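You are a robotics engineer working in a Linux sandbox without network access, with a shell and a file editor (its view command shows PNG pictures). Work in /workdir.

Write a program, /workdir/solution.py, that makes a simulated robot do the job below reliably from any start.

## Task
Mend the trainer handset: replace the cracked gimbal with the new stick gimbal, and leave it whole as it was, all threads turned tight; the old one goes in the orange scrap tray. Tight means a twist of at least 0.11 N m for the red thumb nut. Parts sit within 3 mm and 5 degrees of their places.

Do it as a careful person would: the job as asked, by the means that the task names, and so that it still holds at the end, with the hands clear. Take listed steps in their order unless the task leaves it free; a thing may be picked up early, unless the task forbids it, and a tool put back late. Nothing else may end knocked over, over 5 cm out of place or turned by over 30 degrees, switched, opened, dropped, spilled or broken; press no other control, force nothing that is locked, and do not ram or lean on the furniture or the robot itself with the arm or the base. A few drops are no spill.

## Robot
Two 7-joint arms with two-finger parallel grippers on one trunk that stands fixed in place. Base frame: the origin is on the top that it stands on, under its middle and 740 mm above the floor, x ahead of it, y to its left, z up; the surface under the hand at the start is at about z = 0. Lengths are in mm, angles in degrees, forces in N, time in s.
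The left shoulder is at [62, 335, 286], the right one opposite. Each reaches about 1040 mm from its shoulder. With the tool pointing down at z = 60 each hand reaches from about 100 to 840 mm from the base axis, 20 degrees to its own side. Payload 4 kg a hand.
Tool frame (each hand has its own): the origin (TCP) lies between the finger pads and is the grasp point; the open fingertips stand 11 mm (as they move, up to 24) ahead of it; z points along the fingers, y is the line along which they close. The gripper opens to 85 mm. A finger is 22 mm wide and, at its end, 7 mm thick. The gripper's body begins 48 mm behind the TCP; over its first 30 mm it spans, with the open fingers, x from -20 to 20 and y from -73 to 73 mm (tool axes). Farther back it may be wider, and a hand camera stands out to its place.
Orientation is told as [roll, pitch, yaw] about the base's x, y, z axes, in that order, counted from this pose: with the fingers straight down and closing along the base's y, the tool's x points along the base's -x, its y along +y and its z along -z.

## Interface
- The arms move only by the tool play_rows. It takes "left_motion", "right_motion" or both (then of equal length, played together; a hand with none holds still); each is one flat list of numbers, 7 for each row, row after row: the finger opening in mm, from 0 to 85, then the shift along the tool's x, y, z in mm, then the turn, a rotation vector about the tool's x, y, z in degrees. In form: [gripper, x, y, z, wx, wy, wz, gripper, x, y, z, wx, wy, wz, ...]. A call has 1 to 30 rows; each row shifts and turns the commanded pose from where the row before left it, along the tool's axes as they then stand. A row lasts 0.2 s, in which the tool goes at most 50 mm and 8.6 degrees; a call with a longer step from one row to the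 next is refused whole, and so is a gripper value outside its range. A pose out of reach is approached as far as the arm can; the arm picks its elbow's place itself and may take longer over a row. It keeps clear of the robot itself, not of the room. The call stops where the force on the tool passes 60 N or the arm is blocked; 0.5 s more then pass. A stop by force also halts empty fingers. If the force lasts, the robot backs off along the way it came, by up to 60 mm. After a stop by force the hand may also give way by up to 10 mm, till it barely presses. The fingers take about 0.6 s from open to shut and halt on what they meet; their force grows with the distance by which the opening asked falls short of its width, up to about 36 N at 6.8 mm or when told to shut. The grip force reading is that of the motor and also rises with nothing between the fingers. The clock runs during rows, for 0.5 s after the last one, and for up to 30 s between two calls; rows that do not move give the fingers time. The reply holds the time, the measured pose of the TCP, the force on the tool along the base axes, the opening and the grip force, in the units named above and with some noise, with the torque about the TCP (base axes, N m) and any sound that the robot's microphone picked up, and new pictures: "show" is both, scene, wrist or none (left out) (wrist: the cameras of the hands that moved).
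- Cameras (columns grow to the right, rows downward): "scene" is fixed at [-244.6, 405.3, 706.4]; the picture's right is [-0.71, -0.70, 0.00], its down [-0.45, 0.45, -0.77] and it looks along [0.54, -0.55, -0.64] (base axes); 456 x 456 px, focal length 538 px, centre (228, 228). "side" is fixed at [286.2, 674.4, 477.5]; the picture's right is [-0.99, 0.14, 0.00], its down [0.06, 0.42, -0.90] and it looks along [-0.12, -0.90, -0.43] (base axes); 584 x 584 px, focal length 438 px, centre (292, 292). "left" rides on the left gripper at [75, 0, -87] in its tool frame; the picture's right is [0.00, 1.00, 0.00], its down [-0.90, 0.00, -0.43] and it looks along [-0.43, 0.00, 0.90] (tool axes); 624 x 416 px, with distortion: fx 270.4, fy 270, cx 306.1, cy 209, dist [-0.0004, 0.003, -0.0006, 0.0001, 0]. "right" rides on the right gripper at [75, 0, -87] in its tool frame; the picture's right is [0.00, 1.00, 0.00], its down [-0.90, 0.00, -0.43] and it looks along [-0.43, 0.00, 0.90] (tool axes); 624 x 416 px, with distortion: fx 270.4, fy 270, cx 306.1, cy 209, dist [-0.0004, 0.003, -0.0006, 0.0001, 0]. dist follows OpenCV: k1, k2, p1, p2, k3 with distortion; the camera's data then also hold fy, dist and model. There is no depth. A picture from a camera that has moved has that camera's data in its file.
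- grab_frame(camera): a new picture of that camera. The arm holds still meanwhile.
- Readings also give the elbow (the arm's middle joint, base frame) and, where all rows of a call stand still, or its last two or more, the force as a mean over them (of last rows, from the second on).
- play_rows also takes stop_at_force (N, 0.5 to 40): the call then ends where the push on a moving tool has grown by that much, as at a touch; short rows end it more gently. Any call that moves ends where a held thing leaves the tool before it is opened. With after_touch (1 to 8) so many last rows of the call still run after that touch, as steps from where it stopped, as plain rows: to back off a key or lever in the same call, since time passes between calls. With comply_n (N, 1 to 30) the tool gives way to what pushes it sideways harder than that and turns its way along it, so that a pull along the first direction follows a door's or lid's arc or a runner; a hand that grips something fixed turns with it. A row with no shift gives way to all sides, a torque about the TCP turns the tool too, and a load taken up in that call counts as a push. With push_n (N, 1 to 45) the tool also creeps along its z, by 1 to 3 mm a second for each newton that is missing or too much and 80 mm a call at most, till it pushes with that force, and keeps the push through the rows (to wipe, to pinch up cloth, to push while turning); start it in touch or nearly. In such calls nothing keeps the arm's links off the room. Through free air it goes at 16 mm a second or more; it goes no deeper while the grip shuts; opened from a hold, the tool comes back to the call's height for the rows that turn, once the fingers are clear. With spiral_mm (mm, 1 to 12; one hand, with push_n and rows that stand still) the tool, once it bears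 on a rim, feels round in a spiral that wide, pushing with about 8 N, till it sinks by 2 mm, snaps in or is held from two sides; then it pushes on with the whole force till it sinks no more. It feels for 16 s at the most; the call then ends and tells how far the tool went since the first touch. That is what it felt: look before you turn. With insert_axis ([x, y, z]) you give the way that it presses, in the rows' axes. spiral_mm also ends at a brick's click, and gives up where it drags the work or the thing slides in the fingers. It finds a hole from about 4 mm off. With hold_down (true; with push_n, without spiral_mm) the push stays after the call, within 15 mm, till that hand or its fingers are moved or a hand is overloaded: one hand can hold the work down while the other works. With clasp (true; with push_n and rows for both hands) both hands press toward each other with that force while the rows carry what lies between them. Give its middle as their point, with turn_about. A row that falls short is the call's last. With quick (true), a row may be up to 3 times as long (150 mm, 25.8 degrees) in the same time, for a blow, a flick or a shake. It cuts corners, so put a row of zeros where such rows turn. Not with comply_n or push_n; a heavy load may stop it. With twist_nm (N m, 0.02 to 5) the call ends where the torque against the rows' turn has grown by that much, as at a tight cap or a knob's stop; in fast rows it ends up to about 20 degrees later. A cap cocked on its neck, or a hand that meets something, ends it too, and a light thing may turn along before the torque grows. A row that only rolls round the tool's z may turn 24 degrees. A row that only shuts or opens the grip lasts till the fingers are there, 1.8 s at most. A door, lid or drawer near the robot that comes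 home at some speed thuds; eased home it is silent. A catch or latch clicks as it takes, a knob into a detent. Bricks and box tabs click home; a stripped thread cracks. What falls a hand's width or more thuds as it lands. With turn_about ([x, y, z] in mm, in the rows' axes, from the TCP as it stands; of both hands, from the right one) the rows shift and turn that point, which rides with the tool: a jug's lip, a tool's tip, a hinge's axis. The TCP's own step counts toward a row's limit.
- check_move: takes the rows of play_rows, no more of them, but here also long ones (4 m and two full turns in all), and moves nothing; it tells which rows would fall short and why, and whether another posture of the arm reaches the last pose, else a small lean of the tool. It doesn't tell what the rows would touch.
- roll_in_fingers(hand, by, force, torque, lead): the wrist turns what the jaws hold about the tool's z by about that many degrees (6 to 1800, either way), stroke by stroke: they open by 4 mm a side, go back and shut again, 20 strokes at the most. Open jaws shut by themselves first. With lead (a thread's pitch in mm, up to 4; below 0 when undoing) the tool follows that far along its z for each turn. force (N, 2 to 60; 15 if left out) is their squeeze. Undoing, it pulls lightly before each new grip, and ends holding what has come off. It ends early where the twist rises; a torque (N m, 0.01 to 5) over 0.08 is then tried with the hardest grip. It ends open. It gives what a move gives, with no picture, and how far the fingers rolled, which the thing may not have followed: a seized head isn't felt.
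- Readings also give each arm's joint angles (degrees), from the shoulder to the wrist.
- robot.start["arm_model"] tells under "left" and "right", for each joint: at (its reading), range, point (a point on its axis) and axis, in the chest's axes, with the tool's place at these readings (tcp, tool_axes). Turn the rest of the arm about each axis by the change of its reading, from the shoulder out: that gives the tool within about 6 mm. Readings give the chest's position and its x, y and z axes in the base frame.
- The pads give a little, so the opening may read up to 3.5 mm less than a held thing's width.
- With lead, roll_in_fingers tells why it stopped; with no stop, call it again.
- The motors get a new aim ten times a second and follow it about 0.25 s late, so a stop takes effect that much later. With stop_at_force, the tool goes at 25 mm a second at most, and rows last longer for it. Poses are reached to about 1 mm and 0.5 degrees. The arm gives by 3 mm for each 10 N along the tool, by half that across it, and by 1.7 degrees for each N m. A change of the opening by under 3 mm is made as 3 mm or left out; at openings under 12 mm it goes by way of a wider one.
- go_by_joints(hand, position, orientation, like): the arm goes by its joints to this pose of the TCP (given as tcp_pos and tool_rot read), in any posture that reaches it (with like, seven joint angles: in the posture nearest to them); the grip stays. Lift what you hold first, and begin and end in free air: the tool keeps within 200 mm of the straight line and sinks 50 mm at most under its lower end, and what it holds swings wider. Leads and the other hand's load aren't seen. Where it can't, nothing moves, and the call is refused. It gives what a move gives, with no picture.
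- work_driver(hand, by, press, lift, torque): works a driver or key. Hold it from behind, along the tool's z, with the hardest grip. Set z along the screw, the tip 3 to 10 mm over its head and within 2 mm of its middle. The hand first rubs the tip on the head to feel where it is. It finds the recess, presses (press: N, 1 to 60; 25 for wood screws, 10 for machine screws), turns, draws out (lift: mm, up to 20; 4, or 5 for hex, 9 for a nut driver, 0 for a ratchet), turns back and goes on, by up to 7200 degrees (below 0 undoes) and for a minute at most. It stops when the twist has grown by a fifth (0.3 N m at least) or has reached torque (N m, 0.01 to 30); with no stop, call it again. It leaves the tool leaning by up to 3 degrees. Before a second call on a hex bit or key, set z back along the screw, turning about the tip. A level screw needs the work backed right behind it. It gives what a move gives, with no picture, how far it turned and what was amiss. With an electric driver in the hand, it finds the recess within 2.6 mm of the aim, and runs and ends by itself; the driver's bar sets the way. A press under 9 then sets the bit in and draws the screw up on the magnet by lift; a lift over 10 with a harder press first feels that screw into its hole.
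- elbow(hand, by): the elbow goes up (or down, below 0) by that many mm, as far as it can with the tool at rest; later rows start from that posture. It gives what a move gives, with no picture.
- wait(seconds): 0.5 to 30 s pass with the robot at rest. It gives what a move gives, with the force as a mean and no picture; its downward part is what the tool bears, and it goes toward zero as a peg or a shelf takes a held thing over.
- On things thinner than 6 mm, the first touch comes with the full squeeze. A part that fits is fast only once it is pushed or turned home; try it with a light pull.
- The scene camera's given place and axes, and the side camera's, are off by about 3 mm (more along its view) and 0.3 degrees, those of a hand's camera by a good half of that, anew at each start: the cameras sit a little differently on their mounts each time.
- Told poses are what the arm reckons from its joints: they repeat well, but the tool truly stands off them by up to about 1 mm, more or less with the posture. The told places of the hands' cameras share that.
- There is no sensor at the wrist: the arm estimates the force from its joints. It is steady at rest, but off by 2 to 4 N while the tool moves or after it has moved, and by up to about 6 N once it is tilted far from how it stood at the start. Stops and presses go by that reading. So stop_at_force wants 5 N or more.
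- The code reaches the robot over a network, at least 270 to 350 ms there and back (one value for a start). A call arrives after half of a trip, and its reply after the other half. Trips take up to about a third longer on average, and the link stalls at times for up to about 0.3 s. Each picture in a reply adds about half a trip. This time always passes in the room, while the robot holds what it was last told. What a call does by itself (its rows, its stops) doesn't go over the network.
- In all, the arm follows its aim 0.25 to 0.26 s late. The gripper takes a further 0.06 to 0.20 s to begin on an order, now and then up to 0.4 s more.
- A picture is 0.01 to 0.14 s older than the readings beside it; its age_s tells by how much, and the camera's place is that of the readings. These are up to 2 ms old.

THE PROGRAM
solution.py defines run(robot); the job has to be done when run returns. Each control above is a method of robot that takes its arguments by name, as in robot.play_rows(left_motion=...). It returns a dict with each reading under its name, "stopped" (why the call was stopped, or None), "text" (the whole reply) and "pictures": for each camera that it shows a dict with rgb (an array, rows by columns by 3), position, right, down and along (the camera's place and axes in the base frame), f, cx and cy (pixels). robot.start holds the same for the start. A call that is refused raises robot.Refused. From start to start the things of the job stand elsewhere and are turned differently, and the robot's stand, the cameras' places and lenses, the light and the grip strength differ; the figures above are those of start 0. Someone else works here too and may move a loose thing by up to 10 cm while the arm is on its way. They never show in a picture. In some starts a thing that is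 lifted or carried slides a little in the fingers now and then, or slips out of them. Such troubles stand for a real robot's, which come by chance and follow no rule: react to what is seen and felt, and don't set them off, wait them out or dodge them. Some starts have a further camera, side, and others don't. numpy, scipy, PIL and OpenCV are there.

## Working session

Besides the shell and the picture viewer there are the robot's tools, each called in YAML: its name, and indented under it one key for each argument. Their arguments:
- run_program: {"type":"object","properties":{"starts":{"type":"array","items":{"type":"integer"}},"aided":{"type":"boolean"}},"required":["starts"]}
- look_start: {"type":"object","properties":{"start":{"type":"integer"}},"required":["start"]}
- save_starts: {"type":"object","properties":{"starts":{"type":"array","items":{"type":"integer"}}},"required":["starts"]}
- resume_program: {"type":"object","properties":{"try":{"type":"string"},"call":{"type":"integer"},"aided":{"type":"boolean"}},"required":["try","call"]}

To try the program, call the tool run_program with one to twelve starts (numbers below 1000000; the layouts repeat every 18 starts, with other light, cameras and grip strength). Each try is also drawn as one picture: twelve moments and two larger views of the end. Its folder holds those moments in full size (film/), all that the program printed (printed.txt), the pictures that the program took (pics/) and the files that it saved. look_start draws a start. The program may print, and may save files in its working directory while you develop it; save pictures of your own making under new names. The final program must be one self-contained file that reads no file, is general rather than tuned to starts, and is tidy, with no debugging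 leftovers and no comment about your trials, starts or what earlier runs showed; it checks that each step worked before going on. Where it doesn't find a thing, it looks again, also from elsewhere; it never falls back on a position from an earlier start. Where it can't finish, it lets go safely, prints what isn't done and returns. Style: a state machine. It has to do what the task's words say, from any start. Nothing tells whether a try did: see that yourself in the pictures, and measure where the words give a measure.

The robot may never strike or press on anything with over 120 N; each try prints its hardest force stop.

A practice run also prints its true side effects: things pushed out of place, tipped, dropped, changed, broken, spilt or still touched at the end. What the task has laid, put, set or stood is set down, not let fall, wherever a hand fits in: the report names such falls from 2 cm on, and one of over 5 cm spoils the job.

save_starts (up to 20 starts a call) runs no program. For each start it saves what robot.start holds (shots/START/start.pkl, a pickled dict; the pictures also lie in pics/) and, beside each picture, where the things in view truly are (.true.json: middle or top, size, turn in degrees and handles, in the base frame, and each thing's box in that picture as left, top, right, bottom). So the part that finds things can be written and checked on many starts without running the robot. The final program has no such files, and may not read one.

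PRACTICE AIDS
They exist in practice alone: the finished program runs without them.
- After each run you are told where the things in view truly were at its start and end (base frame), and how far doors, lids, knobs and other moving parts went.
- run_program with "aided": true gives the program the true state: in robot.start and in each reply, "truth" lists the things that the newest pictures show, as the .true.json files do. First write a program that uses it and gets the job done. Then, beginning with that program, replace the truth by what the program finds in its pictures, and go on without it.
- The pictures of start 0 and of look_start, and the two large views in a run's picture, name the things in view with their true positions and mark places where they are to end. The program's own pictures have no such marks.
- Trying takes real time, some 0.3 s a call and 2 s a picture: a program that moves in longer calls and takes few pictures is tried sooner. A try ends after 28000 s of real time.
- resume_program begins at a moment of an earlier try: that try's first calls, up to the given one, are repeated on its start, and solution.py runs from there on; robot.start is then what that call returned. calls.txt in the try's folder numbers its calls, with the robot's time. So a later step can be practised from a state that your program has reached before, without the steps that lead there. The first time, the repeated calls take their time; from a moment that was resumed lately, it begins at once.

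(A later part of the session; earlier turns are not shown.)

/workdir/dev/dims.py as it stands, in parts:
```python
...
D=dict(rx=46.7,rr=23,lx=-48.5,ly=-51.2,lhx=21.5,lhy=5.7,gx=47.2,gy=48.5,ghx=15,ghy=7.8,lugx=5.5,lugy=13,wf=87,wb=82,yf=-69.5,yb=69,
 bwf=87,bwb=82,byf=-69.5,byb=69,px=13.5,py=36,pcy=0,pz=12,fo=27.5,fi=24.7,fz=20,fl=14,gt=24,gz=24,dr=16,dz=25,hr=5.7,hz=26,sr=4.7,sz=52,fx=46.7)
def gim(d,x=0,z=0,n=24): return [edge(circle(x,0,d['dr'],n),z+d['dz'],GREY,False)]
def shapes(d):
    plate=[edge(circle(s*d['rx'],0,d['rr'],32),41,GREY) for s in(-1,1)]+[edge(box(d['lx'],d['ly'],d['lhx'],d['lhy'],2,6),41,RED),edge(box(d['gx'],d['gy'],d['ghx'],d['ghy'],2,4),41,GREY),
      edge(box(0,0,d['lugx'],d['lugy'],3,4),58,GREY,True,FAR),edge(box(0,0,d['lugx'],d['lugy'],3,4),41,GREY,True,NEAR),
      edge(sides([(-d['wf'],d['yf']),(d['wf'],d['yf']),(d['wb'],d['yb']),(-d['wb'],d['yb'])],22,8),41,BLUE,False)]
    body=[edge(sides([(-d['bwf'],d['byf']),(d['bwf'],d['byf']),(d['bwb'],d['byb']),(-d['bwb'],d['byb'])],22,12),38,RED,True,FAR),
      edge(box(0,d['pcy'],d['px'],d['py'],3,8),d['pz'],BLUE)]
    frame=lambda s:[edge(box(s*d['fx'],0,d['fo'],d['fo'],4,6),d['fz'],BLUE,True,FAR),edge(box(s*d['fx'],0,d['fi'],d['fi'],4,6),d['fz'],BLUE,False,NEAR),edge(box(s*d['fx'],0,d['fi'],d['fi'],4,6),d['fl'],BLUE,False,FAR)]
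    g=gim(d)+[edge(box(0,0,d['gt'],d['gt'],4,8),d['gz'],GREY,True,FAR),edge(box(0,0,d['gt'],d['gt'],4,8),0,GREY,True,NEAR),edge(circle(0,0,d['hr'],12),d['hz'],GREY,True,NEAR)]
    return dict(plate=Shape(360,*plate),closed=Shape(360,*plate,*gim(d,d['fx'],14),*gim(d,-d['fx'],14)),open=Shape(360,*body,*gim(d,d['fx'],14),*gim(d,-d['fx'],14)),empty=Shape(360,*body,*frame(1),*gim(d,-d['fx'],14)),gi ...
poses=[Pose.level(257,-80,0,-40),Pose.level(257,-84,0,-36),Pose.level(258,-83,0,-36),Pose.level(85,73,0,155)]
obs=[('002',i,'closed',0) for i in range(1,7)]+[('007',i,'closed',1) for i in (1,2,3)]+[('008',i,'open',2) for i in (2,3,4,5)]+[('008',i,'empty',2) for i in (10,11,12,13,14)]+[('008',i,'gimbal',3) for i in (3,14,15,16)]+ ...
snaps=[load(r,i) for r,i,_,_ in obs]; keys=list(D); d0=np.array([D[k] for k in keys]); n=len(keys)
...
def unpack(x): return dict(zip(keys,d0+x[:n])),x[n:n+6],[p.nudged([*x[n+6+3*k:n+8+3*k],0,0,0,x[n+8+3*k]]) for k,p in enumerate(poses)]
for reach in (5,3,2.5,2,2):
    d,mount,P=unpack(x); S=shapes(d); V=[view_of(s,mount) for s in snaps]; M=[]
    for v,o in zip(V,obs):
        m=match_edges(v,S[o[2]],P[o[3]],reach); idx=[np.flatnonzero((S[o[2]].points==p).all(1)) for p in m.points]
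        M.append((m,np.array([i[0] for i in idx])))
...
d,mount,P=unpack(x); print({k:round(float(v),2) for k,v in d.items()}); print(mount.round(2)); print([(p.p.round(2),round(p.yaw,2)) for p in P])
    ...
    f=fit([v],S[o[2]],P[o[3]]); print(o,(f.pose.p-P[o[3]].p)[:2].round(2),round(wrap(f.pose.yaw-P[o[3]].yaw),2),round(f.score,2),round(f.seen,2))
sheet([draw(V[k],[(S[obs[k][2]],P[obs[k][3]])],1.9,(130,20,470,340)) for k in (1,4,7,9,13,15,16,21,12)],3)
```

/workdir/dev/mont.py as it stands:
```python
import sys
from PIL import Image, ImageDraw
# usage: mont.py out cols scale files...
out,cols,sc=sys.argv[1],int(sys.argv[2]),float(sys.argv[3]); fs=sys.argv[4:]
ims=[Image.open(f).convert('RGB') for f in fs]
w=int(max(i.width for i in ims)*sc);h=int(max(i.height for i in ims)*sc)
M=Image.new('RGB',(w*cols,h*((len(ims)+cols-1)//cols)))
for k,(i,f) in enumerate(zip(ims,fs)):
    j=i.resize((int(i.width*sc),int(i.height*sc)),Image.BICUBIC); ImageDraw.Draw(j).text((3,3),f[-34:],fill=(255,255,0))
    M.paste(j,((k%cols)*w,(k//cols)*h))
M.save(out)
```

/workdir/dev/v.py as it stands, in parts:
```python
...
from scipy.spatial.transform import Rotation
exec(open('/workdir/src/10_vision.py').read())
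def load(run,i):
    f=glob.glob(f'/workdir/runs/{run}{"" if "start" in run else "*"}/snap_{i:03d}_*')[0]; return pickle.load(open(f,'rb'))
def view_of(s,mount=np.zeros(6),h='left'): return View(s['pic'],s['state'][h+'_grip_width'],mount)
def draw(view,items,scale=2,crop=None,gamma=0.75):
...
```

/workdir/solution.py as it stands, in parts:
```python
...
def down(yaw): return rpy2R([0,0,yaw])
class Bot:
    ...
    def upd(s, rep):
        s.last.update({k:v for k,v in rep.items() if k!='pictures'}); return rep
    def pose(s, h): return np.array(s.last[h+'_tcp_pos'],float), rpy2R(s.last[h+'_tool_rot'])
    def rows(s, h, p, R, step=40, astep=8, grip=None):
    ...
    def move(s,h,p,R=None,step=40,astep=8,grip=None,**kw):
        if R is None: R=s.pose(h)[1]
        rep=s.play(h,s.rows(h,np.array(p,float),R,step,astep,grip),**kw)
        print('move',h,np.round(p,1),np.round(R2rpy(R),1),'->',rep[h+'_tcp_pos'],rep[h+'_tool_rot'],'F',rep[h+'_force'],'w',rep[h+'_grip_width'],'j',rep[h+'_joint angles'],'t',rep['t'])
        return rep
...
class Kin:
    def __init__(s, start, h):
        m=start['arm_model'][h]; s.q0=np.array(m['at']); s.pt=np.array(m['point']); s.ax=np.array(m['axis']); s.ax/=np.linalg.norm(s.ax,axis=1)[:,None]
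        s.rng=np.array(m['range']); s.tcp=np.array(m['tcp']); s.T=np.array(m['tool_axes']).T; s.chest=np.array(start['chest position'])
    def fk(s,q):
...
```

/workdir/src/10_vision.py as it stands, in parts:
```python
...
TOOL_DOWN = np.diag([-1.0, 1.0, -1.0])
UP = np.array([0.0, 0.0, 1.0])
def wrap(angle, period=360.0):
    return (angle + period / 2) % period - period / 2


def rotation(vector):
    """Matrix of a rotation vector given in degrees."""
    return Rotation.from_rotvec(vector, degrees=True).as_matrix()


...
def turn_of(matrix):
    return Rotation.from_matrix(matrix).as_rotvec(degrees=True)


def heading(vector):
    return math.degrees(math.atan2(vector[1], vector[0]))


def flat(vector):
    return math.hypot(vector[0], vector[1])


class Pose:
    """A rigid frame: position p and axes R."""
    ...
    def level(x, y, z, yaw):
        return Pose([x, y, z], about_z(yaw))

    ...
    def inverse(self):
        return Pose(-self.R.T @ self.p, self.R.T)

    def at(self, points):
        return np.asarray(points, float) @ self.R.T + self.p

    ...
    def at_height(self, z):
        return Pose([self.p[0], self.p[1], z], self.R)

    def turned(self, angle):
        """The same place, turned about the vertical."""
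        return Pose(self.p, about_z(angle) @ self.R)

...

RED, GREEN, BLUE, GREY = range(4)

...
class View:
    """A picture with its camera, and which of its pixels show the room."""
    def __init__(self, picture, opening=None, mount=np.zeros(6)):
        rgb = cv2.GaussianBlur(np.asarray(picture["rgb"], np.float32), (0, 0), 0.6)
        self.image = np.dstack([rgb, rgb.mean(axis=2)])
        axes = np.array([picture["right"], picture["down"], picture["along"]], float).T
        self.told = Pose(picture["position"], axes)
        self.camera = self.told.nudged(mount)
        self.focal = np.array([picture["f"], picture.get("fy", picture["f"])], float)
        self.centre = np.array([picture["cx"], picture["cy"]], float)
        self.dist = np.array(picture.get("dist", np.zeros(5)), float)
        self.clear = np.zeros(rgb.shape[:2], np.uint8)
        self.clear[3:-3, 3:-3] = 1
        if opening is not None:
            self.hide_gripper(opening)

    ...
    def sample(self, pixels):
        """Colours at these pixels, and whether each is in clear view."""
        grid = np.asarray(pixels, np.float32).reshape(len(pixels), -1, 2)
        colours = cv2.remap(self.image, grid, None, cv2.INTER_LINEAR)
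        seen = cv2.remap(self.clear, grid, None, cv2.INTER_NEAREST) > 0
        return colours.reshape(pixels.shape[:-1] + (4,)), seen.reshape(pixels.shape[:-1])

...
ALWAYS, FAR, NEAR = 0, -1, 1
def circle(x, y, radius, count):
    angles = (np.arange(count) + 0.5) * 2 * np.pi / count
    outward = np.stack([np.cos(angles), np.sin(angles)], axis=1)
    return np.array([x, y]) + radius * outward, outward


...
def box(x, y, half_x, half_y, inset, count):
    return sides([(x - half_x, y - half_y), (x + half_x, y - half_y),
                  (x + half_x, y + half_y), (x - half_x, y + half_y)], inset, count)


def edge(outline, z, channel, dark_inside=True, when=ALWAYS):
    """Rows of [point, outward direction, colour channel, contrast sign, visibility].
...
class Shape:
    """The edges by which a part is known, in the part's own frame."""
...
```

View /workdir/dev/a.png

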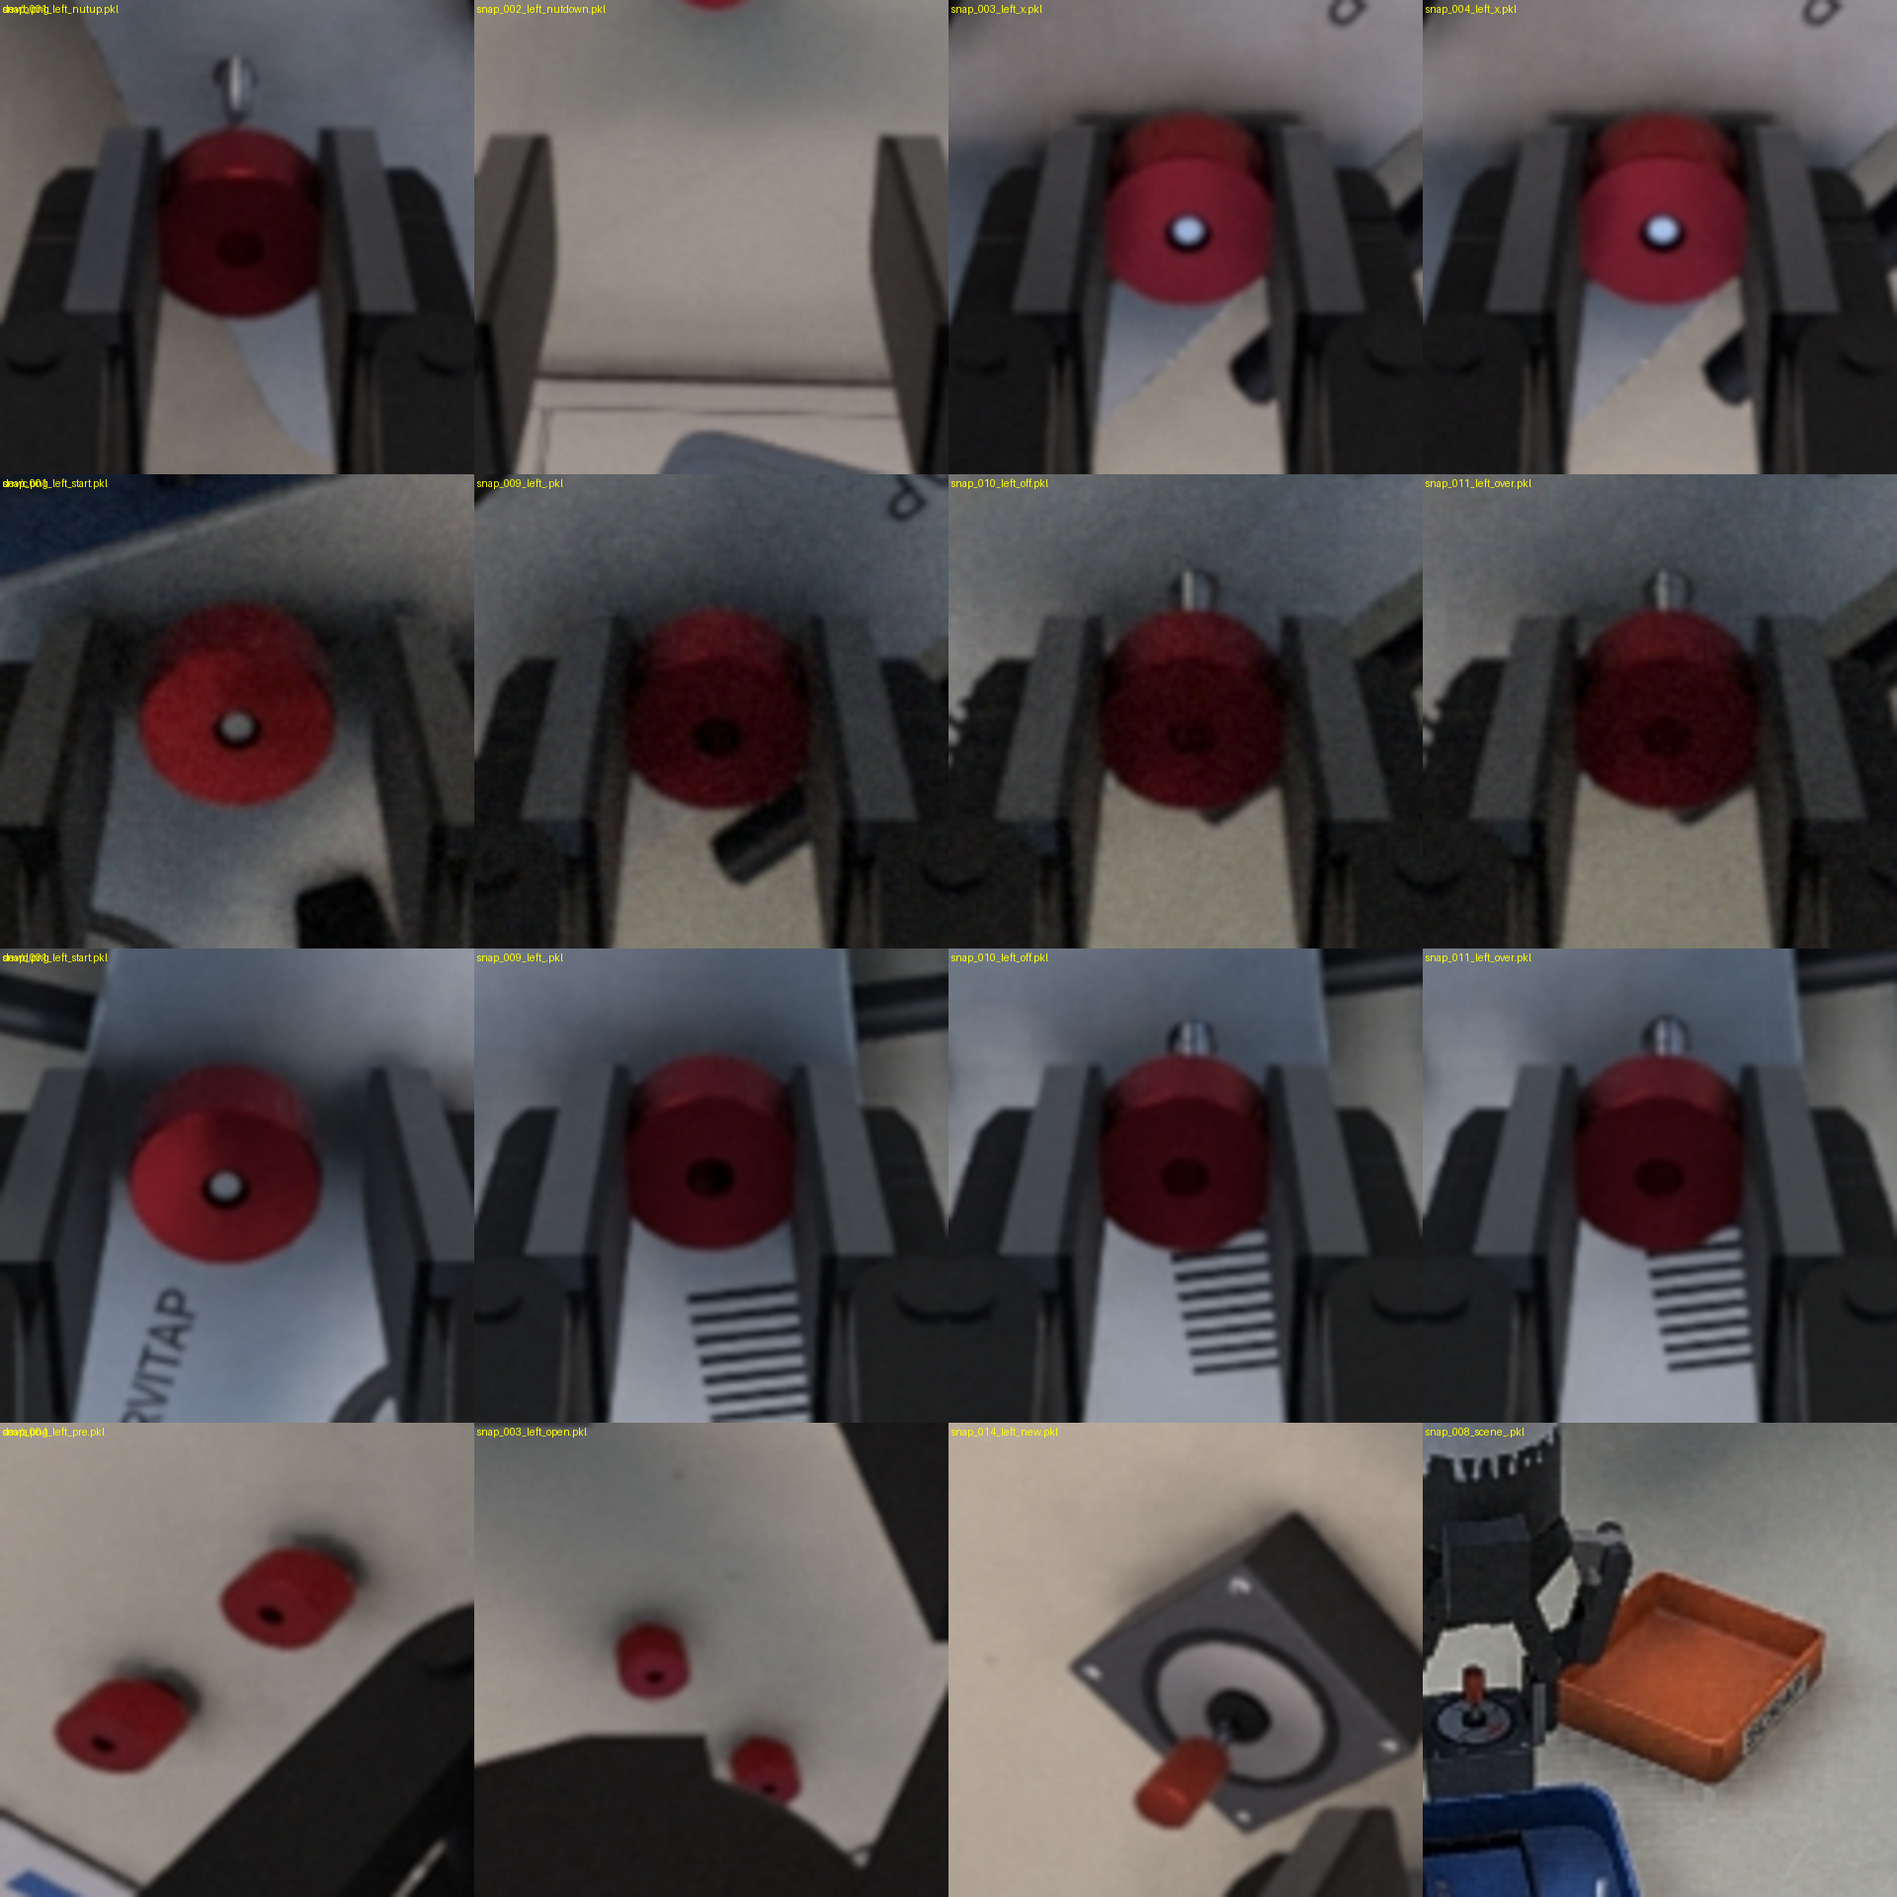

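```bash
cd /workdir && python3 - <<'E'
s=open('src/10_vision.py').read()
s=s.replace("RED, GREEN, BLUE, GREY = range(4)","RED, GREEN, BLUE, GREY, REDNESS = range(5)")
s=s.replace("""        self.image = np.dstack([rgb, rgb.mean(axis=2)])
""","""        self.image = np.dstack([rgb, rgb.mean(axis=2)])
""")
s=s.replace("""        return colours.reshape(pixels.shape[:-1] + (4,)), seen.reshape(pixels.shape[:-1])""","""        colours = np.dstack([colours, np.maximum(100 + colours[..., RED] - 1.1 * colours[..., GREEN], 0)])
        return colours.reshape(pixels.shape[:-1] + (5,)), seen.reshape(pixels.shape[:-1])""")
open('src/10_vision.py','w').write(s)
s=open('dev/dims.py').read()
s=s.replace("sz=52,fx=46.7)","sz=52,fx=46.7,ny=50.7,nr=11,nb=4,nt=14,tx=60,ty=55,tz=30,tbx=58,tby=53,fs=0,ri=4)")
s=s.replace("return [edge(circle(x,0,d['dr'],n),z+d['dz'],GREY,False)]","return [edge(circle(x,0,d['dr'],n),z+d['dz'],GREY,False),edge(circle(x,0,d['sr'],12),z+d['sz'],REDNESS,False,FAR)]\ndef nut(d,y=0,z=0): return [edge(circle(0,y,d['nr'],32),z+d['nt'],REDNESS,False,FAR),edge(circle(0,y,d['nr'],32),z+d['nb'],REDNESS,False,NEAR)]")
s=s.replace("return dict(plate=","return dict(nut=Shape(0,*nut(d)),tray=Shape(180,edge(box(0,0,d['tx'],d['ty'],12,10),d['tz'],REDNESS,False,FAR),edge(box(0,0,d['tbx'],d['tby'],12,10),0,REDNESS,False,NEAR)),whole=Shape(360,*plate,*gim(d,d['fx'],14),*gim(d,-d['fx'],14),*nut(d,d['ny'],41),*nut(d,-d['ny'],41)),plate=")
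s=s.replace("[('002',i,'closed',0) for i in range(1,7)]","[('002',i,'whole',0) for i in range(1,7)]+[('003',i,'whole',0) for i in (8,9)]+[('002',i,'tray',4) for i in (1,2,3,5,6)]+[('008',i,'tray',4) for i in (2,3,4)]+[('008',i,'nut',5) for i in (2,3,4,5,10,12)]")
s=s.replace("Pose.level(85,73,0,155)]","Pose.level(85,73,0,155),Pose.level(335,-306,0,-79),Pose.level(331,121,0,0)]")
s=s.replace("""        d,mount,P=unpack(x); S=shapes(d)
        return np""","""        d,mount,P=unpack(x); S=shapes(d)
        for v in V: v.focal=np.array([270.4,270.0])*(1+d['fs']/100)
        return np""")
s=s.replace("V=[view_of(s,mount) for s in snaps]; M=[]","V=[view_of(s,mount) for s in snaps]; M=[]\n    for v in V: v.focal=v.focal*(1+d['fs']/100)")
s=s.replace("(1,4,7,9,13,15,16,21,12)],3)","(1,7,8,9,16,18)],3)").replace(",1.9,(130,20,470,340))",",1.0)")
open('dev/dims2.py','w').write(s)
E
python3 dev/dims2.py | head -32
```

```text
5 0.258696103499709
3 0.22783457158674963
2.5 0.22281711201380563
2 0.2102182751627149
2 0.2128288791773649
{'rx': 47.02, 'rr': 23.29, 'lx': -48.03, 'ly': -51.95, 'lhx': 21.92, 'lhy': 5.9, 'gx': 48.09, 'gy': 50.03, 'ghx': 15.16, 'ghy': 7.91, 'lugx': 5.62, 'lugy': 13.13, 'wf': 87.39, 'wb': 83.48, 'yf': -69.79, 'yb': 69.63, 'bwf': 87.74, 'bwb': 83.51, 'byf': -69.77, 'byb': 69.76, 'px': 14.5, 'py': 36.34, 'pcy': 0.01, 'pz': 14.5, 'fo': 27.28, 'fi': 24.46, 'fz': 21.53, 'fl': 14.18, 'gt': 23.53, 'gz': 23.1, 'dr': 15.63, 'dz': 23.85, 'hr': 5.6, 'hz': 23.87, 'sr': 4.87, 'sz': 51.35, 'fx': 46.93, 'ny': 51.0, 'nr': 10.65, 'nb': 3.98, 'nt': 14.02, 'tx': 60.85, 'ty': 55.33, 'tz': 28.53, 'tbx': 58.85, 'tby': 52.29, 'fs': -0.19, 'ri': 4.0}
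[-0.03  0.1  -3.52  0.05 -0.01 -0.1 ]
[(array([256.04, -80.17,   0.  ]), -40.38), (array([256.99, -84.17,   0.  ]), -36.47), (array([257.19, -83.74,   0.  ]), -36.41), (array([84.79, 71.95,  0.  ]), 154.81), (array([ 334.5 , -307.48,    0.  ]), -79.27), (array([331.37, 118.34,   0.  ]), 27.86)]
('002', 1, 'whole', 0) [ 0.34 -0.05] -0.01 0.92 1.0
('002', 2, 'whole', 0) [-0.16  0.13] 0.0 0.93 0.99
('002', 3, 'whole', 0) [ 0.02 -0.13] -0.03 0.97 0.94
('002', 4, 'whole', 0) [-0.21  0.11] -0.04 0.92 0.89
('002', 5, 'whole', 0) [0.03 0.03] 0.0 0.94 0.99
('002', 6, 'whole', 0) [ 0.   -0.08] -0.03 0.93 1.0
('003', 8, 'whole', 0) [ 0.1  -0.11] -0.0 0.9 0.73
('003', 9, 'whole', 0) [ 0.08 -0.01] 0.03 0.9 0.67
('002', 1, 'tray', 4) [0.35 0.04] 0.34 0.74 0.78
('002', 2, 'tray', 4) [-0.02 -0.31] -0.11 0.88 0.35
('002', 3, 'tray', 4) [ 0.04 -0.26] -0.24 1.0 0.42
('002', 5, 'tray', 4) [-0.42  0.38] -0.06 0.69 0.28
('002', 6, 'tray', 4) [ 0.13 -1.38] -0.05 0.56 0.22
('008', 2, 'tray', 4) [0.18 0.34] 0.15 0.31 0.12
('008', 3, 'tray', 4) [-0.19  0.34] -0.01 0.75 0.3
('008', 4, 'tray', 4) [0.08 0.52] 0.15 0.62 0.25
('008', 2, 'nut', 5) [-0.03 -0.16] 0.96 1.0 1.0
('008', 3, 'nut', 5) [-0.71  0.04] 21.27 1.0 1.0
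('008', 4, 'nut', 5) [ 0.01 -0.64] 0.85 1.0 1.0
('008', 5, 'nut', 5) [-0.   -1.25] 9.36 1.0 0.75
('008', 10, 'nut', 5) [ 0.07 -0.66] -11.54 1.0 0.62
('008', 12, 'nut', 5) [-0.86 -0.32] -16.38 1.0 0.66
('007', 1, 'closed', 1) [-0.04  0.08] 0.03 0.97 0.92
('007', 2, 'closed', 1) [ 0.19 -0.08] -0.02 0.94 0.81
```

```bash
cd /workdir
cat > src/00_head.py <<'E'
"""Mend the trainer handset: swap its cracked gimbal for the new one.

The job is a state machine (class Job). Every part is found by fitting its
edges to the hand cameras' pictures, is looked at again just before it is
gripped, and is measured in the fingers before it is fitted.
"""

import collections
import itertools
import math

import cv2
import numpy as np
from scipy.optimize import least_squares
from scipy.spatial.transform import Rotation


class Setback(Exception):
    """A step did not come off; it may be tried again."""


E
cat > src/30_arm.py <<'E'


# ---------------------------------------------------------------- arms
# A hand's pose has its z axis up when the fingers point down. The camera
# rides on its -x side, and the fingers close along y.

HOVER = 150.0        # TCP height for moves among the parts
HIGH = 340.0         # TCP height for moves over everything on the table
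MAX_TWIST = 160.0    # of the last joint, either way
ROLL_STEP = 12.0     # degrees a row at which the last joint keeps up
STOWED = (-3.0, 50.0, 100.0)   # shoulder, elbow and wrist angle of an idle arm

# Balls (x, y, z, radius) that fill the hand, and the mast as capsules.
HAND_BALLS = np.array([
    (0, 30, 0, 18), (0, -30, 0, 18), (0, 45, 55, 28), (0, -45, 55, 28), (0, 0, 100, 45),
    (-75, 28, 105, 27), (-75, -28, 105, 27), (0, 0, 170, 48), (0, 0, 240, 48), (0, 0, 310, 52)], float)
MAST = [((0, 0, 0), (0, 0, 60), 48), ((-100, 0, 95), (55, 0, 95), 32), ((0, 0, 100), (-150, 0, 800), 25)]


def fingertip(opening):
    """How far the fingertips stand ahead of the TCP."""
    return float(np.interp(opening, [0, 12, 22, 35, 48, 60, 85], [24.4, 24.7, 24.5, 23.3, 21.6, 19.2, 11.3]))


def gap_to(balls, capsules):
    gap = np.inf
    for a, b, radius in capsules:
        a, span = np.asarray(a, float), np.subtract(b, a)
        share = np.clip((balls[:, :3] - a) @ span / (span @ span), 0, 1)
        distance = np.linalg.norm(balls[:, :3] - a - share[:, None] * span, axis=1)
        gap = min(gap, np.min(distance - balls[:, 3]) - radius)
    return gap


class Arm:
    """One arm: its geometry, its latest readings and its moves."""

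    def __init__(self, robot, hand, readings):
        self.robot, self.hand, self.readings = robot, hand, readings
        self.side = 1 if hand == "left" else -1
        model = robot.start["arm_model"][hand]
        chest = Pose(robot.start["chest position"], np.transpose(robot.start["chest axes"]))
        self.zero, self.pivots = np.array(model["at"]), chest.at(model["point"])
        self.axes = np.array(model["axis"]) @ chest.R.T
        self.axes /= np.linalg.norm(self.axes, axis=1, keepdims=True)
        self.at_zero = chest @ Pose(model["tcp"], np.transpose(model["tool_axes"]) @ TOOL_DOWN)
        self.shoulder = np.array([*self.pivots[0, :2], self.pivots[1, 2]])
        chain = [self.pivots[1], self.pivots[3], self.pivots[5], self.at_zero.p]
        self.upper, self.fore, self.wrist_back = np.linalg.norm(np.diff(chain, axis=0), axis=1)
        self.home = self.pose
        self.stow_joints = np.array([-self.side * self.azimuth(self.home), STOWED[0], 0, STOWED[1], 0, STOWED[2], 0])
        self.stowed = False
        self.grip = float(np.clip(self.opening, 0, 85))
        self.mount = np.zeros(6)

    # readings

    @property
    def pose(self):
        turn = Rotation.from_euler("xyz", self.readings[self.hand + "_tool_rot"], degrees=True)
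        return Pose(self.readings[self.hand + "_tcp_pos"], turn.as_matrix())

    @property
    def opening(self):
        return self.readings[self.hand + "_grip_width"]

    @property
    def joints(self):
        return np.array(self.readings[self.hand + "_joint angles"])

    def note(self, reply):
        self.readings.update(reply)
        return reply

    def look(self):
        reply = self.note(self.robot.grab_frame(camera=self.hand))
        return View(reply["pictures"][self.hand], self.opening, self.mount)

    # geometry

    def forward(self, joints):
        """The hand's pose, and where the shoulder, elbow and wrist are."""
        frame, pivots = Pose(np.zeros(3), np.eye(3)), []
        for pivot, turn in zip(self.pivots, rotation(self.axes * (joints - self.zero)[:, None])):
            pivots.append(frame.at(pivot))
            frame = frame @ Pose(pivot - turn @ pivot, turn)
        return frame @ self.at_zero, pivots[1::2]

    def wrist(self, pose):
        return pose.p + self.wrist_back * pose.R[:, 2]

    def azimuth(self, pose):
        return heading(self.wrist(pose) - self.shoulder)

    def twist(self, pose):
        """The hand's yaw against the arm; zero with the camera on the far side."""
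        return wrap(pose.yaw - self.azimuth(pose) - 180)

    def facing(self, point, twist=0.0):
        """The hand straight down at a point, with this twist."""
        return Pose.level(*point, heading(np.subtract(point, self.shoulder)) + 180 + twist)

    def elbow(self, pose):
        """The elbow at its highest for this pose, or None out of reach."""
        line = self.wrist(pose) - self.shoulder
        length = np.linalg.norm(line)
        if not MIN_REACH < length < self.upper + self.fore - 12 or flat(line) < 120:
            return None
        line /= length
        along = (self.upper ** 2 - self.fore ** 2 + length ** 2) / (2 * length)
        lift = UP - line * line[2]
        return self.shoulder + along * line + math.sqrt(self.upper ** 2 - along ** 2) * lift / np.linalg.norm(lift)

    def posture(self, pose):
        """Joint angles for a pose, with the elbow at its highest."""
        def errors(joints):
            reached = self.forward(joints)[0]
            return np.r_[reached.p - pose.p, 4 * turn_of(reached.R @ pose.R.T), joints[2]]
        guess = [-self.side * self.azimuth(pose), 35, 0, 100, 0, 45, -self.side * self.twist(pose)]
        return least_squares(errors, guess).x

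    def stowed_capsules(self):
        hand, (shoulder, elbow, wrist) = self.forward(self.stow_joints)
        return [(self.shoulder * [1, 1, 0], shoulder, 52), (shoulder, elbow, 52), (elbow, wrist, 48),
                (wrist, hand.p, 75)]

    # moves

    def play(self, poses, **options):
        """Move through these poses, one a row; tells why it stopped, if it did."""
        rows, last = [], self.pose
        for pose in poses:
            step = last.inverse() @ pose
            rows.append([self.grip, *(TOOL_DOWN @ step.p), *(TOOL_DOWN @ turn_of(step.R))])
            last = pose
        for first in range(0, len(rows), 30):
            motion = [float(value) for row in rows[first:first + 30] for value in row]
            reply = self.note(self.robot.play_rows(**{self.hand + "_motion": motion}, **options))
            if reply["stopped"]:
                return reply["stopped"]
        return None

    def line_to(self, goal, step):
        """Poses along a straight line, turning the way that keeps the last joint in range."""
        start = self.pose
        turn = self.twist(goal) - self.twist(start) + wrap(self.azimuth(goal) - self.azimuth(start))
        if abs(wrap(turn)) < 20:
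            turn = wrap(turn)
        lean = turn_of(start.turned(turn).R.T @ goal.R)
        rows = math.ceil(max(np.linalg.norm(goal.p - start.p) / step, math.hypot(turn, *lean) / 7, 1))
        return [Pose(start.p + share * (goal.p - start.p), start.turned(share * turn).R @ rotation(share * lean))
                for share in np.arange(1, rows + 1) / rows]

    def glide(self, goal, step=35.0):
        stopped = self.play(self.line_to(goal, step))
        if stopped:
            raise Setback(f"the {self.hand} hand was stopped: {stopped}")
        if np.linalg.norm(self.pose.p - goal.p) > 6:
            raise Setback(f"the {self.hand} hand fell short")

    def settle(self, goal, step=15.0):
        """Glide, then take out what is left of the error."""
        for _ in range(3):
            self.glide(goal, step)
            if np.linalg.norm(self.pose.p - goal.p) < 0.35 and np.linalg.norm(turn_of(self.pose.R @ goal.R.T)) < 0.3:
                break

    def feel(self, goal, step, force):
        """Go toward the goal until the hand meets something; tells whether it did."""
        return bool(self.play(self.line_to(goal, step), stop_at_force=force))

    def set_grip(self, opening):
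        self.grip = float(opening)
        self.note(self.robot.play_rows(**{self.hand + "_motion": [self.grip] + [0.0] * 6}))

    def rise(self, height):
        if self.pose.p[2] < height - 5:
            self.glide(self.pose.at_height(height))

    def swing(self, goal, joints=None):
        """Go by the joints, which also brings the elbow back up."""
        joints = self.posture(goal) if joints is None else joints
        angles = Rotation.from_matrix(goal.R).as_euler("xyz", degrees=True)
        try:
            reply = self.note(self.robot.go_by_joints(
                hand=self.hand, position=goal.p.tolist(), orientation=angles.tolist(), like=joints.tolist()))
        except self.robot.Refused as refusal:
            raise Setback(f"the {self.hand} arm has no way there: {refusal}")
        self.stowed = False
        if reply["stopped"]:
            raise Setback(f"the {self.hand} arm was stopped: {reply['stopped']}")

    def stow(self):
        if not self.stowed:
            self.rise(HIGH - 20)
            self.swing(self.forward(self.stow_joints)[0], self.stow_joints)
            self.stowed = True
E
sed -i 's/^MAX_TWIST = 160.0 .*/MAX_TWIST = 160.0    # of the last joint, either way\nMIN_REACH = 252.0    # from shoulder to wrist, with the elbow nearly folded/' src/30_arm.py
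cat > dev/x_survey.py <<'E'

def run(robot):
    import pickle
    rd=dict(robot.start); L,R=Arm(robot,'left',rd),Arm(robot,'right',rd)
    np.set_printoptions(suppress=True,precision=0,linewidth=200)
    print('start',L.joints,R.joints)
    for a in (L,R): a.rise(HIGH-20)
    hull=np.mean([L.shoulder,R.shoulder,L.home.p,R.home.p],axis=0)
    def inward(p,by):
        d=(hull-p)*[1,1,0]; return (p+d*min(1,by/flat(d)))*[1,1,0]+[0,0,370]
    for a,pts in ((R,[inward(R.home.p,90)]),(L,[inward(L.home.p,90),inward((L.home.p+R.home.p)/2,90)])):
        for p in pts:
            t=rd['t']
            try:
                a.swing(a.facing(p)); a.look(); print(a.hand,p,a.joints,round(rd['t']-t,1))
            except Setback as e: print('X',e)
        if a is R:
            t=rd['t']; a.stow(); a.look(); print('stow',a.pose.p,a.joints,round(rd['t']-t,1))
    robot.grab_frame(camera='scene')
    print({k:v for k,v in rd.items() if 'lean' in k})
E
cat > dev/build.py <<'E'
import sys,glob
src=''.join(open(f).read() for f in sorted(glob.glob('/workdir/src/*.py')))
for f in sys.argv[1:]: src+='\n'+open(f).read()
open('/workdir/solution.py','w').write(src); compile(src,'solution.py','exec'); print(len(src.splitlines()),'lines')
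E
python3 dev/build.py dev/x_survey.py
```

```text
503 lines
```

run_program:
  starts: [2,6,16,3,12,15]
  aided: true

```text
start 2: the program ran to its end; ended at 25 s after 10 calls; force stops 0; side effects: none; picture: runs/012_start2/film.png
truly, at the start (base frame, mm): blue handset body middle [266.0, 287.0, 27.0], turned 136.0 degrees; stick gimbal middle [309.0, 264.0, 40.0], turned 136.0 degrees; stick gimbal middle [25.0, 217.0, 26.0], turned -86.0 degrees; handset faceplate middle [275.0, 296.0, 48.0], turned 136.0 degrees; red thumb nut middle [310.0, 333.0, 48.0], turned 136.0 degrees; red thumb nut middle [240.0, 260.0, 48.0], turned 136.0 degrees; cracked gimbal middle [241.0, 329.0, 40.0], turned 136.0 degrees; orange scrap tray top [43.0, 521.0, 4.0], turned -73.0 degrees
truly, at the end (base frame, mm): blue handset body middle [266.0, 287.0, 27.0], turned 136.0 degrees; stick gimbal middle [309.0, 264.0, 40.0], turned 136.0 degrees; stick gimbal middle [25.0, 217.0, 26.0], turned -86.0 degrees; handset faceplate middle [275.0, 296.0, 48.0], turned 136.0 degrees; red thumb nut middle [310.0, 333.0, 48.0], turned 136.0 degrees; red thumb nut middle [240.0, 260.0, 48.0], turned 136.0 degrees; cracked gimbal middle [241.0, 329.0, 40.0], turned 136.0 degrees; orange scrap tray top [43.0, 521.0, 4.0], turned -73.0 degrees
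start [ -13.   21.   29.   80.  -10.   81. -138.] [ 44.  23.  -3.  86.   1.  70. 132.]
right [312.  69. 370.] [57. 22. -1. 67.  0. 91.  0.] 7.7
stow [317. -55. 661.] [ 49.  -3.   2.  50.   0. 100.  -0.] 2.8
left [405. 490. 370.] [-22.   9.   4.  85.  -1.  86.   1.] 8.6
left [341. 231. 370.] [18. -2. -2. 97.  0. 85.  0.] 3.5
{}

start 6: the program ran to its end; ended at 23 s after 10 calls; force stops 0; side effects: none; picture: runs/012_start6/film.png
truly, at the start (base frame, mm): blue handset body middle [225.0, -450.0, 27.0], turned 14.0 degrees; stick gimbal middle [183.0, -474.0, 40.0], turned 14.0 degrees; stick gimbal middle [235.0, -71.0, 26.0], turned -62.0 degrees; handset faceplate middle [228.0, -463.0, 48.0], turned 14.0 degrees; red thumb nut middle [241.0, -512.0, 48.0], turned 14.0 degrees; red thumb nut middle [216.0, -413.0, 48.0], turned 14.0 degrees; cracked gimbal middle [274.0, -451.0, 40.0], turned 14.0 degrees; orange scrap tray top [481.0, -368.0, 4.0], turned 107.0 degrees; leaflet middle [479.0, -73.0, 133.0], turned -50.0 degrees; orange scrap tray middle [481.0, -368.0, 15.0], turned -73.0 degrees
truly, at the end (base frame, mm): blue handset body middle [225.0, -450.0, 27.0], turned 14.0 degrees; stick gimbal middle [183.0, -474.0, 40.0], turned 14.0 degrees; stick gimbal middle [235.0, -71.0, 26.0], turned -62.0 degrees; handset faceplate middle [228.0, -463.0, 48.0], turned 14.0 degrees; red thumb nut middle [241.0, -512.0, 48.0], turned 14.0 degrees; red thumb nut middle [216.0, -413.0, 48.0], turned 14.0 degrees; cracked gimbal middle [274.0, -451.0, 40.0], turned 14.0 degrees; orange scrap tray top [481.0, -368.0, 4.0], turned 107.0 degrees; leaflet middle [479.0, -73.0, 133.0], turned -50.0 degrees
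start [ 51.  24.   3.  81.  -2.  74. 133.] [ -27.   27.   19.   78.   -9.   76. -134.]
right [ 409. -557.  370.] [-34.  14.  -2.  78.   1.  87.  -0.] 7.8
stow [ 354. -564.  661.] [-36.  -3.   2.  50.   0. 100.   0.] 2.8
left [311. -92. 370.] [59. 25. -1. 63.  0. 92.  0.] 8.2
X the left arm has no way there: it found no way there; nothing moved
{}

start 16: the program ran to its end; ended at 24 s after 10 calls; force stops 0; side effects: none; picture: runs/012_start16/film.png
truly, at the start (base frame, mm): blue handset body middle [232.0, 16.0, 27.0], turned 23.0 degrees; stick gimbal middle [194.0, -15.0, 40.0], turned 23.0 degrees; stick gimbal middle [85.0, 154.0, 26.0], turned 54.0 degrees; handset faceplate middle [237.0, 4.0, 48.0], turned 23.0 degrees; red thumb nut middle [257.0, -43.0, 48.0], turned 23.0 degrees; red thumb nut middle [217.0, 51.0, 48.0], turned 23.0 degrees; cracked gimbal middle [280.0, 23.0, 40.0], turned 23.0 degrees; orange scrap tray top [255.0, 336.0, 4.0], turned -141.0 degrees; orange scrap tray middle [255.0, 336.0, 15.0], turned 39.0 degrees
truly, at the end (base frame, mm): blue handset body middle [232.0, 16.0, 27.0], turned 23.0 degrees; stick gimbal middle [194.0, -15.0, 40.0], turned 23.0 degrees; stick gimbal middle [85.0, 154.0, 26.0], turned 54.0 degrees; handset faceplate middle [237.0, 4.0, 48.0], turned 23.0 degrees; red thumb nut middle [257.0, -43.0, 48.0], turned 23.0 degrees; red thumb nut middle [217.0, 51.0, 48.0], turned 23.0 degrees; cracked gimbal middle [280.0, 23.0, 40.0], turned 23.0 degrees; orange scrap tray top [255.0, 336.0, 4.0], turned -141.0 degrees; orange scrap tray middle [255.0, 336.0, 15.0], turned 39.0 degrees
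start [112. -39.  74.  98.  38.  93. 140.] [ 40.  18.  -5.  87.   2.  75. 135.]
right [303.  24. 370.] [56. 16.  1. 76. -0. 88.  1.] 7.8
stow [331. -69. 662.] [ 48.  -3.   4.  50.   0. 100.  -0.] 2.9
left [357. 287. 370.] [17. -2.  8. 97.  0. 85. -0.] 8.6
left [310. 126. 370.] [32.  2. -7. 93.  0. 85. -0.] 2.6
{}

start 3: the program ran to its end; ended at 25 s after 11 calls; force stops 0; side effects: none; picture: runs/012_start3/film.png
truly, at the start (base frame, mm): blue handset body middle [204.0, 162.0, 27.0], turned -110.0 degrees; stick gimbal middle [207.0, 211.0, 40.0], turned -110.0 degrees; stick gimbal middle [148.0, 345.0, 26.0], turned 12.0 degrees; handset faceplate middle [191.0, 167.0, 48.0], turned -110.0 degrees; red thumb nut middle [143.0, 184.0, 48.0], turned -110.0 degrees; red thumb nut middle [239.0, 149.0, 48.0], turned -110.0 degrees; cracked gimbal middle [175.0, 122.0, 40.0], turned -110.0 degrees; orange scrap tray top [187.0, -194.0, 4.0], turned 111.0 degrees; leaflet middle [531.0, 208.0, 133.0], turned -97.0 degrees; orange scrap tray middle [187.0, -194.0, 15.0], turned -69.0 degrees
truly, at the end (base frame, mm): blue handset body middle [204.0, 162.0, 27.0], turned -110.0 degrees; stick gimbal middle [207.0, 211.0, 40.0], turned -110.0 degrees; stick gimbal middle [148.0, 345.0, 26.0], turned 12.0 degrees; handset faceplate middle [191.0, 167.0, 48.0], turned -110.0 degrees; red thumb nut middle [143.0, 184.0, 48.0], turned -110.0 degrees; red thumb nut middle [239.0, 149.0, 48.0], turned -110.0 degrees; cracked gimbal middle [175.0, 122.0, 40.0], turned -110.0 degrees; orange scrap tray top [187.0, -194.0, 4.0], turned 111.0 degrees; leaflet middle [531.0, 208.0, 133.0], turned -97.0 degrees
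start [  22.   20.   58.   96.  -17.   74. -142.] [ 50.  26.   0.  76.  -0.  77. 130.]
right [294.  94. 370.] [61. 24.  0. 65.  0. 92.  0.] 7.5
stow [298. -39. 661.] [ 53.  -3.   2.  50.   0. 100.  -0.] 2.8
left [393. 387. 370.] [-5.  3.  5. 92. -0. 85.  1.] 8.6
left [334. 203. 370.] [ 12.  -1. -12.  96.  -0.  85.   1.] 3.1
{}

start 12: the program ran to its end; ended at 26 s after 11 calls; force stops 0; side effects: none; picture: runs/012_start12/film.png
truly, at the start (base frame, mm): blue handset body middle [289.0, 145.0, 27.0], turned -102.0 degrees; stick gimbal middle [286.0, 194.0, 40.0], turned -102.0 degrees; stick gimbal middle [166.0, 389.0, 26.0], turned 142.0 degrees; handset faceplate middle [276.0, 148.0, 48.0], turned -102.0 degrees; red thumb nut middle [226.0, 159.0, 48.0], turned -102.0 degrees; red thumb nut middle [326.0, 137.0, 48.0], turned -102.0 degrees; cracked gimbal middle [266.0, 102.0, 40.0], turned -102.0 degrees; orange scrap tray top [151.0, -130.0, 4.0], turned 97.0 degrees; leaflet middle [549.0, -20.0, 133.0], turned -103.0 degrees; orange scrap tray middle [151.0, -130.0, 15.0], turned -83.0 degrees
truly, at the end (base frame, mm): blue handset body middle [289.0, 145.0, 27.0], turned -102.0 degrees; stick gimbal middle [286.0, 194.0, 40.0], turned -102.0 degrees; stick gimbal middle [166.0, 389.0, 26.0], turned 142.0 degrees; handset faceplate middle [276.0, 148.0, 48.0], turned -102.0 degrees; red thumb nut middle [226.0, 159.0, 48.0], turned -102.0 degrees; red thumb nut middle [326.0, 137.0, 48.0], turned -102.0 degrees; cracked gimbal middle [266.0, 102.0, 40.0], turned -102.0 degrees; orange scrap tray top [151.0, -130.0, 4.0], turned 97.0 degrees; leaflet middle [549.0, -20.0, 133.0], turned -103.0 degrees
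start [ -32.   26.   10.   83.   -4.   71. -138.] [ 46.  23.  -2.  80.   1.  76. 132.]
right [313.  84. 370.] [60. 24.  3. 64. -1. 92.  1.] 7.5
stow [311. -50. 661.] [ 51.  -3.   2.  50.   1. 100.  -0.] 2.8
left [404. 546. 370.] [-32.  13.   1.  80.  -0.  87.   0.] 8.5
left [342. 263. 370.] [12. -3. -1. 98.  0. 85.  0.] 3.4
{}

start 15: the program ran to its end; ended at 24 s after 9 calls; force stops 0; side effects: none; picture: runs/012_start15/film.png
truly, at the start (base frame, mm): blue handset body middle [211.0, -28.0, 27.0], turned -68.0 degrees; stick gimbal middle [180.0, 11.0, 40.0], turned -68.0 degrees; stick gimbal middle [439.0, 9.0, 26.0], turned -71.0 degrees; handset faceplate middle [198.0, -33.0, 48.0], turned -68.0 degrees; red thumb nut middle [151.0, -52.0, 48.0], turned -68.0 degrees; red thumb nut middle [245.0, -14.0, 48.0], turned -68.0 degrees; cracked gimbal middle [216.0, -76.0, 40.0], turned -68.0 degrees; orange scrap tray top [409.0, -120.0, 4.0], turned 106.0 degrees; leaflet middle [594.0, 58.0, 133.0], turned -90.0 degrees; orange scrap tray middle [409.0, -120.0, 15.0], turned -74.0 degrees
truly, at the end (base frame, mm): blue handset body middle [211.0, -28.0, 27.0], turned -68.0 degrees; stick gimbal middle [180.0, 11.0, 40.0], turned -68.0 degrees; stick gimbal middle [439.0, 9.0, 26.0], turned -71.0 degrees; handset faceplate middle [198.0, -33.0, 48.0], turned -68.0 degrees; red thumb nut middle [151.0, -52.0, 48.0], turned -68.0 degrees; red thumb nut middle [245.0, -14.0, 48.0], turned -68.0 degrees; cracked gimbal middle [216.0, -76.0, 40.0], turned -68.0 degrees; orange scrap tray top [409.0, -120.0, 4.0], turned 106.0 degrees; orange scrap tray middle [409.0, -120.0, 15.0], turned -74.0 degrees; leaflet middle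 [594.0, 58.0, 133.0], turned -90.0 degrees
start [  8.  20. -31.  79.  10.  84. 142.] [-34.  34. -76.  84.  33.  87. 139.]
right [ 416. -194.  370.] [18.  9. -3. 84.  1. 86. -0.] 7.9
stow [ 431. -266.  661.] [ 12.  -3.   2.  50.   0. 100.  -0.] 3.2
left [376.  63. 370.] [38. 14. -2. 79.  0. 88. -0.] 8.9
left [373. -54. 370.] [49. 26. -2. 62.  1. 92. -1.] 2.5
{}
```

```bash
cd /workdir; ls runs/012_start2/pics; cat runs/012_start2/calls.txt | cut -c1-200; cat runs/012_start2/pics/$(ls runs/012_start2/pics | grep json | tail -3 | head -1) | head -c 700; python3 - <<'E'
import glob,subprocess
fs=[]
for s in (2,6,16,3,12,15):
    f=[x for x in sorted(glob.glob(f'runs/012_start{s}/pics/*.png')) if '000_' not in x and 'scene' not in x]
    fs+=(f+[f[-1]])[:4]
subprocess.run(['python3','dev/mont.py','dev/a.png','4','0.78']+fs)
E
```

```text
000_left.json
000_left.png
000_right.json
000_right.png
000_scene.json
000_scene.png
000_side.json
000_side.png
004_right.json
004_right.png
006_right.json
006_right.png
009_left.json
009_left.png
011_left.json
011_left.png
012_scene.json
012_scene.png
1 1.1 s play_rows
2 8.8 s go_by_joints
3 9.2 s grab_frame
4 11.6 s go_by_joints
5 11.9 s grab_frame
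6 20.2 s go_by_joints
7 20.5 s grab_frame
8 23.7 s go_by_joints
9 24.1 s grab_frame
10 24.6 s grab_frame
{"position": [473.7, 522.4, 457.1], "right": [0.4208, -0.9072, 0.0024], "down": [-0.819, -0.3787, 0.431], "along": [-0.3902, -0.1834, -0.9023], "f": 270.4, "cx": 306.1, "cy": 209.0, "fy": 270.0, "dist": [-0.0004, 0.003, -0.0006, 0.0001, 0], "model": "radial", "age_s": 0.043}
```

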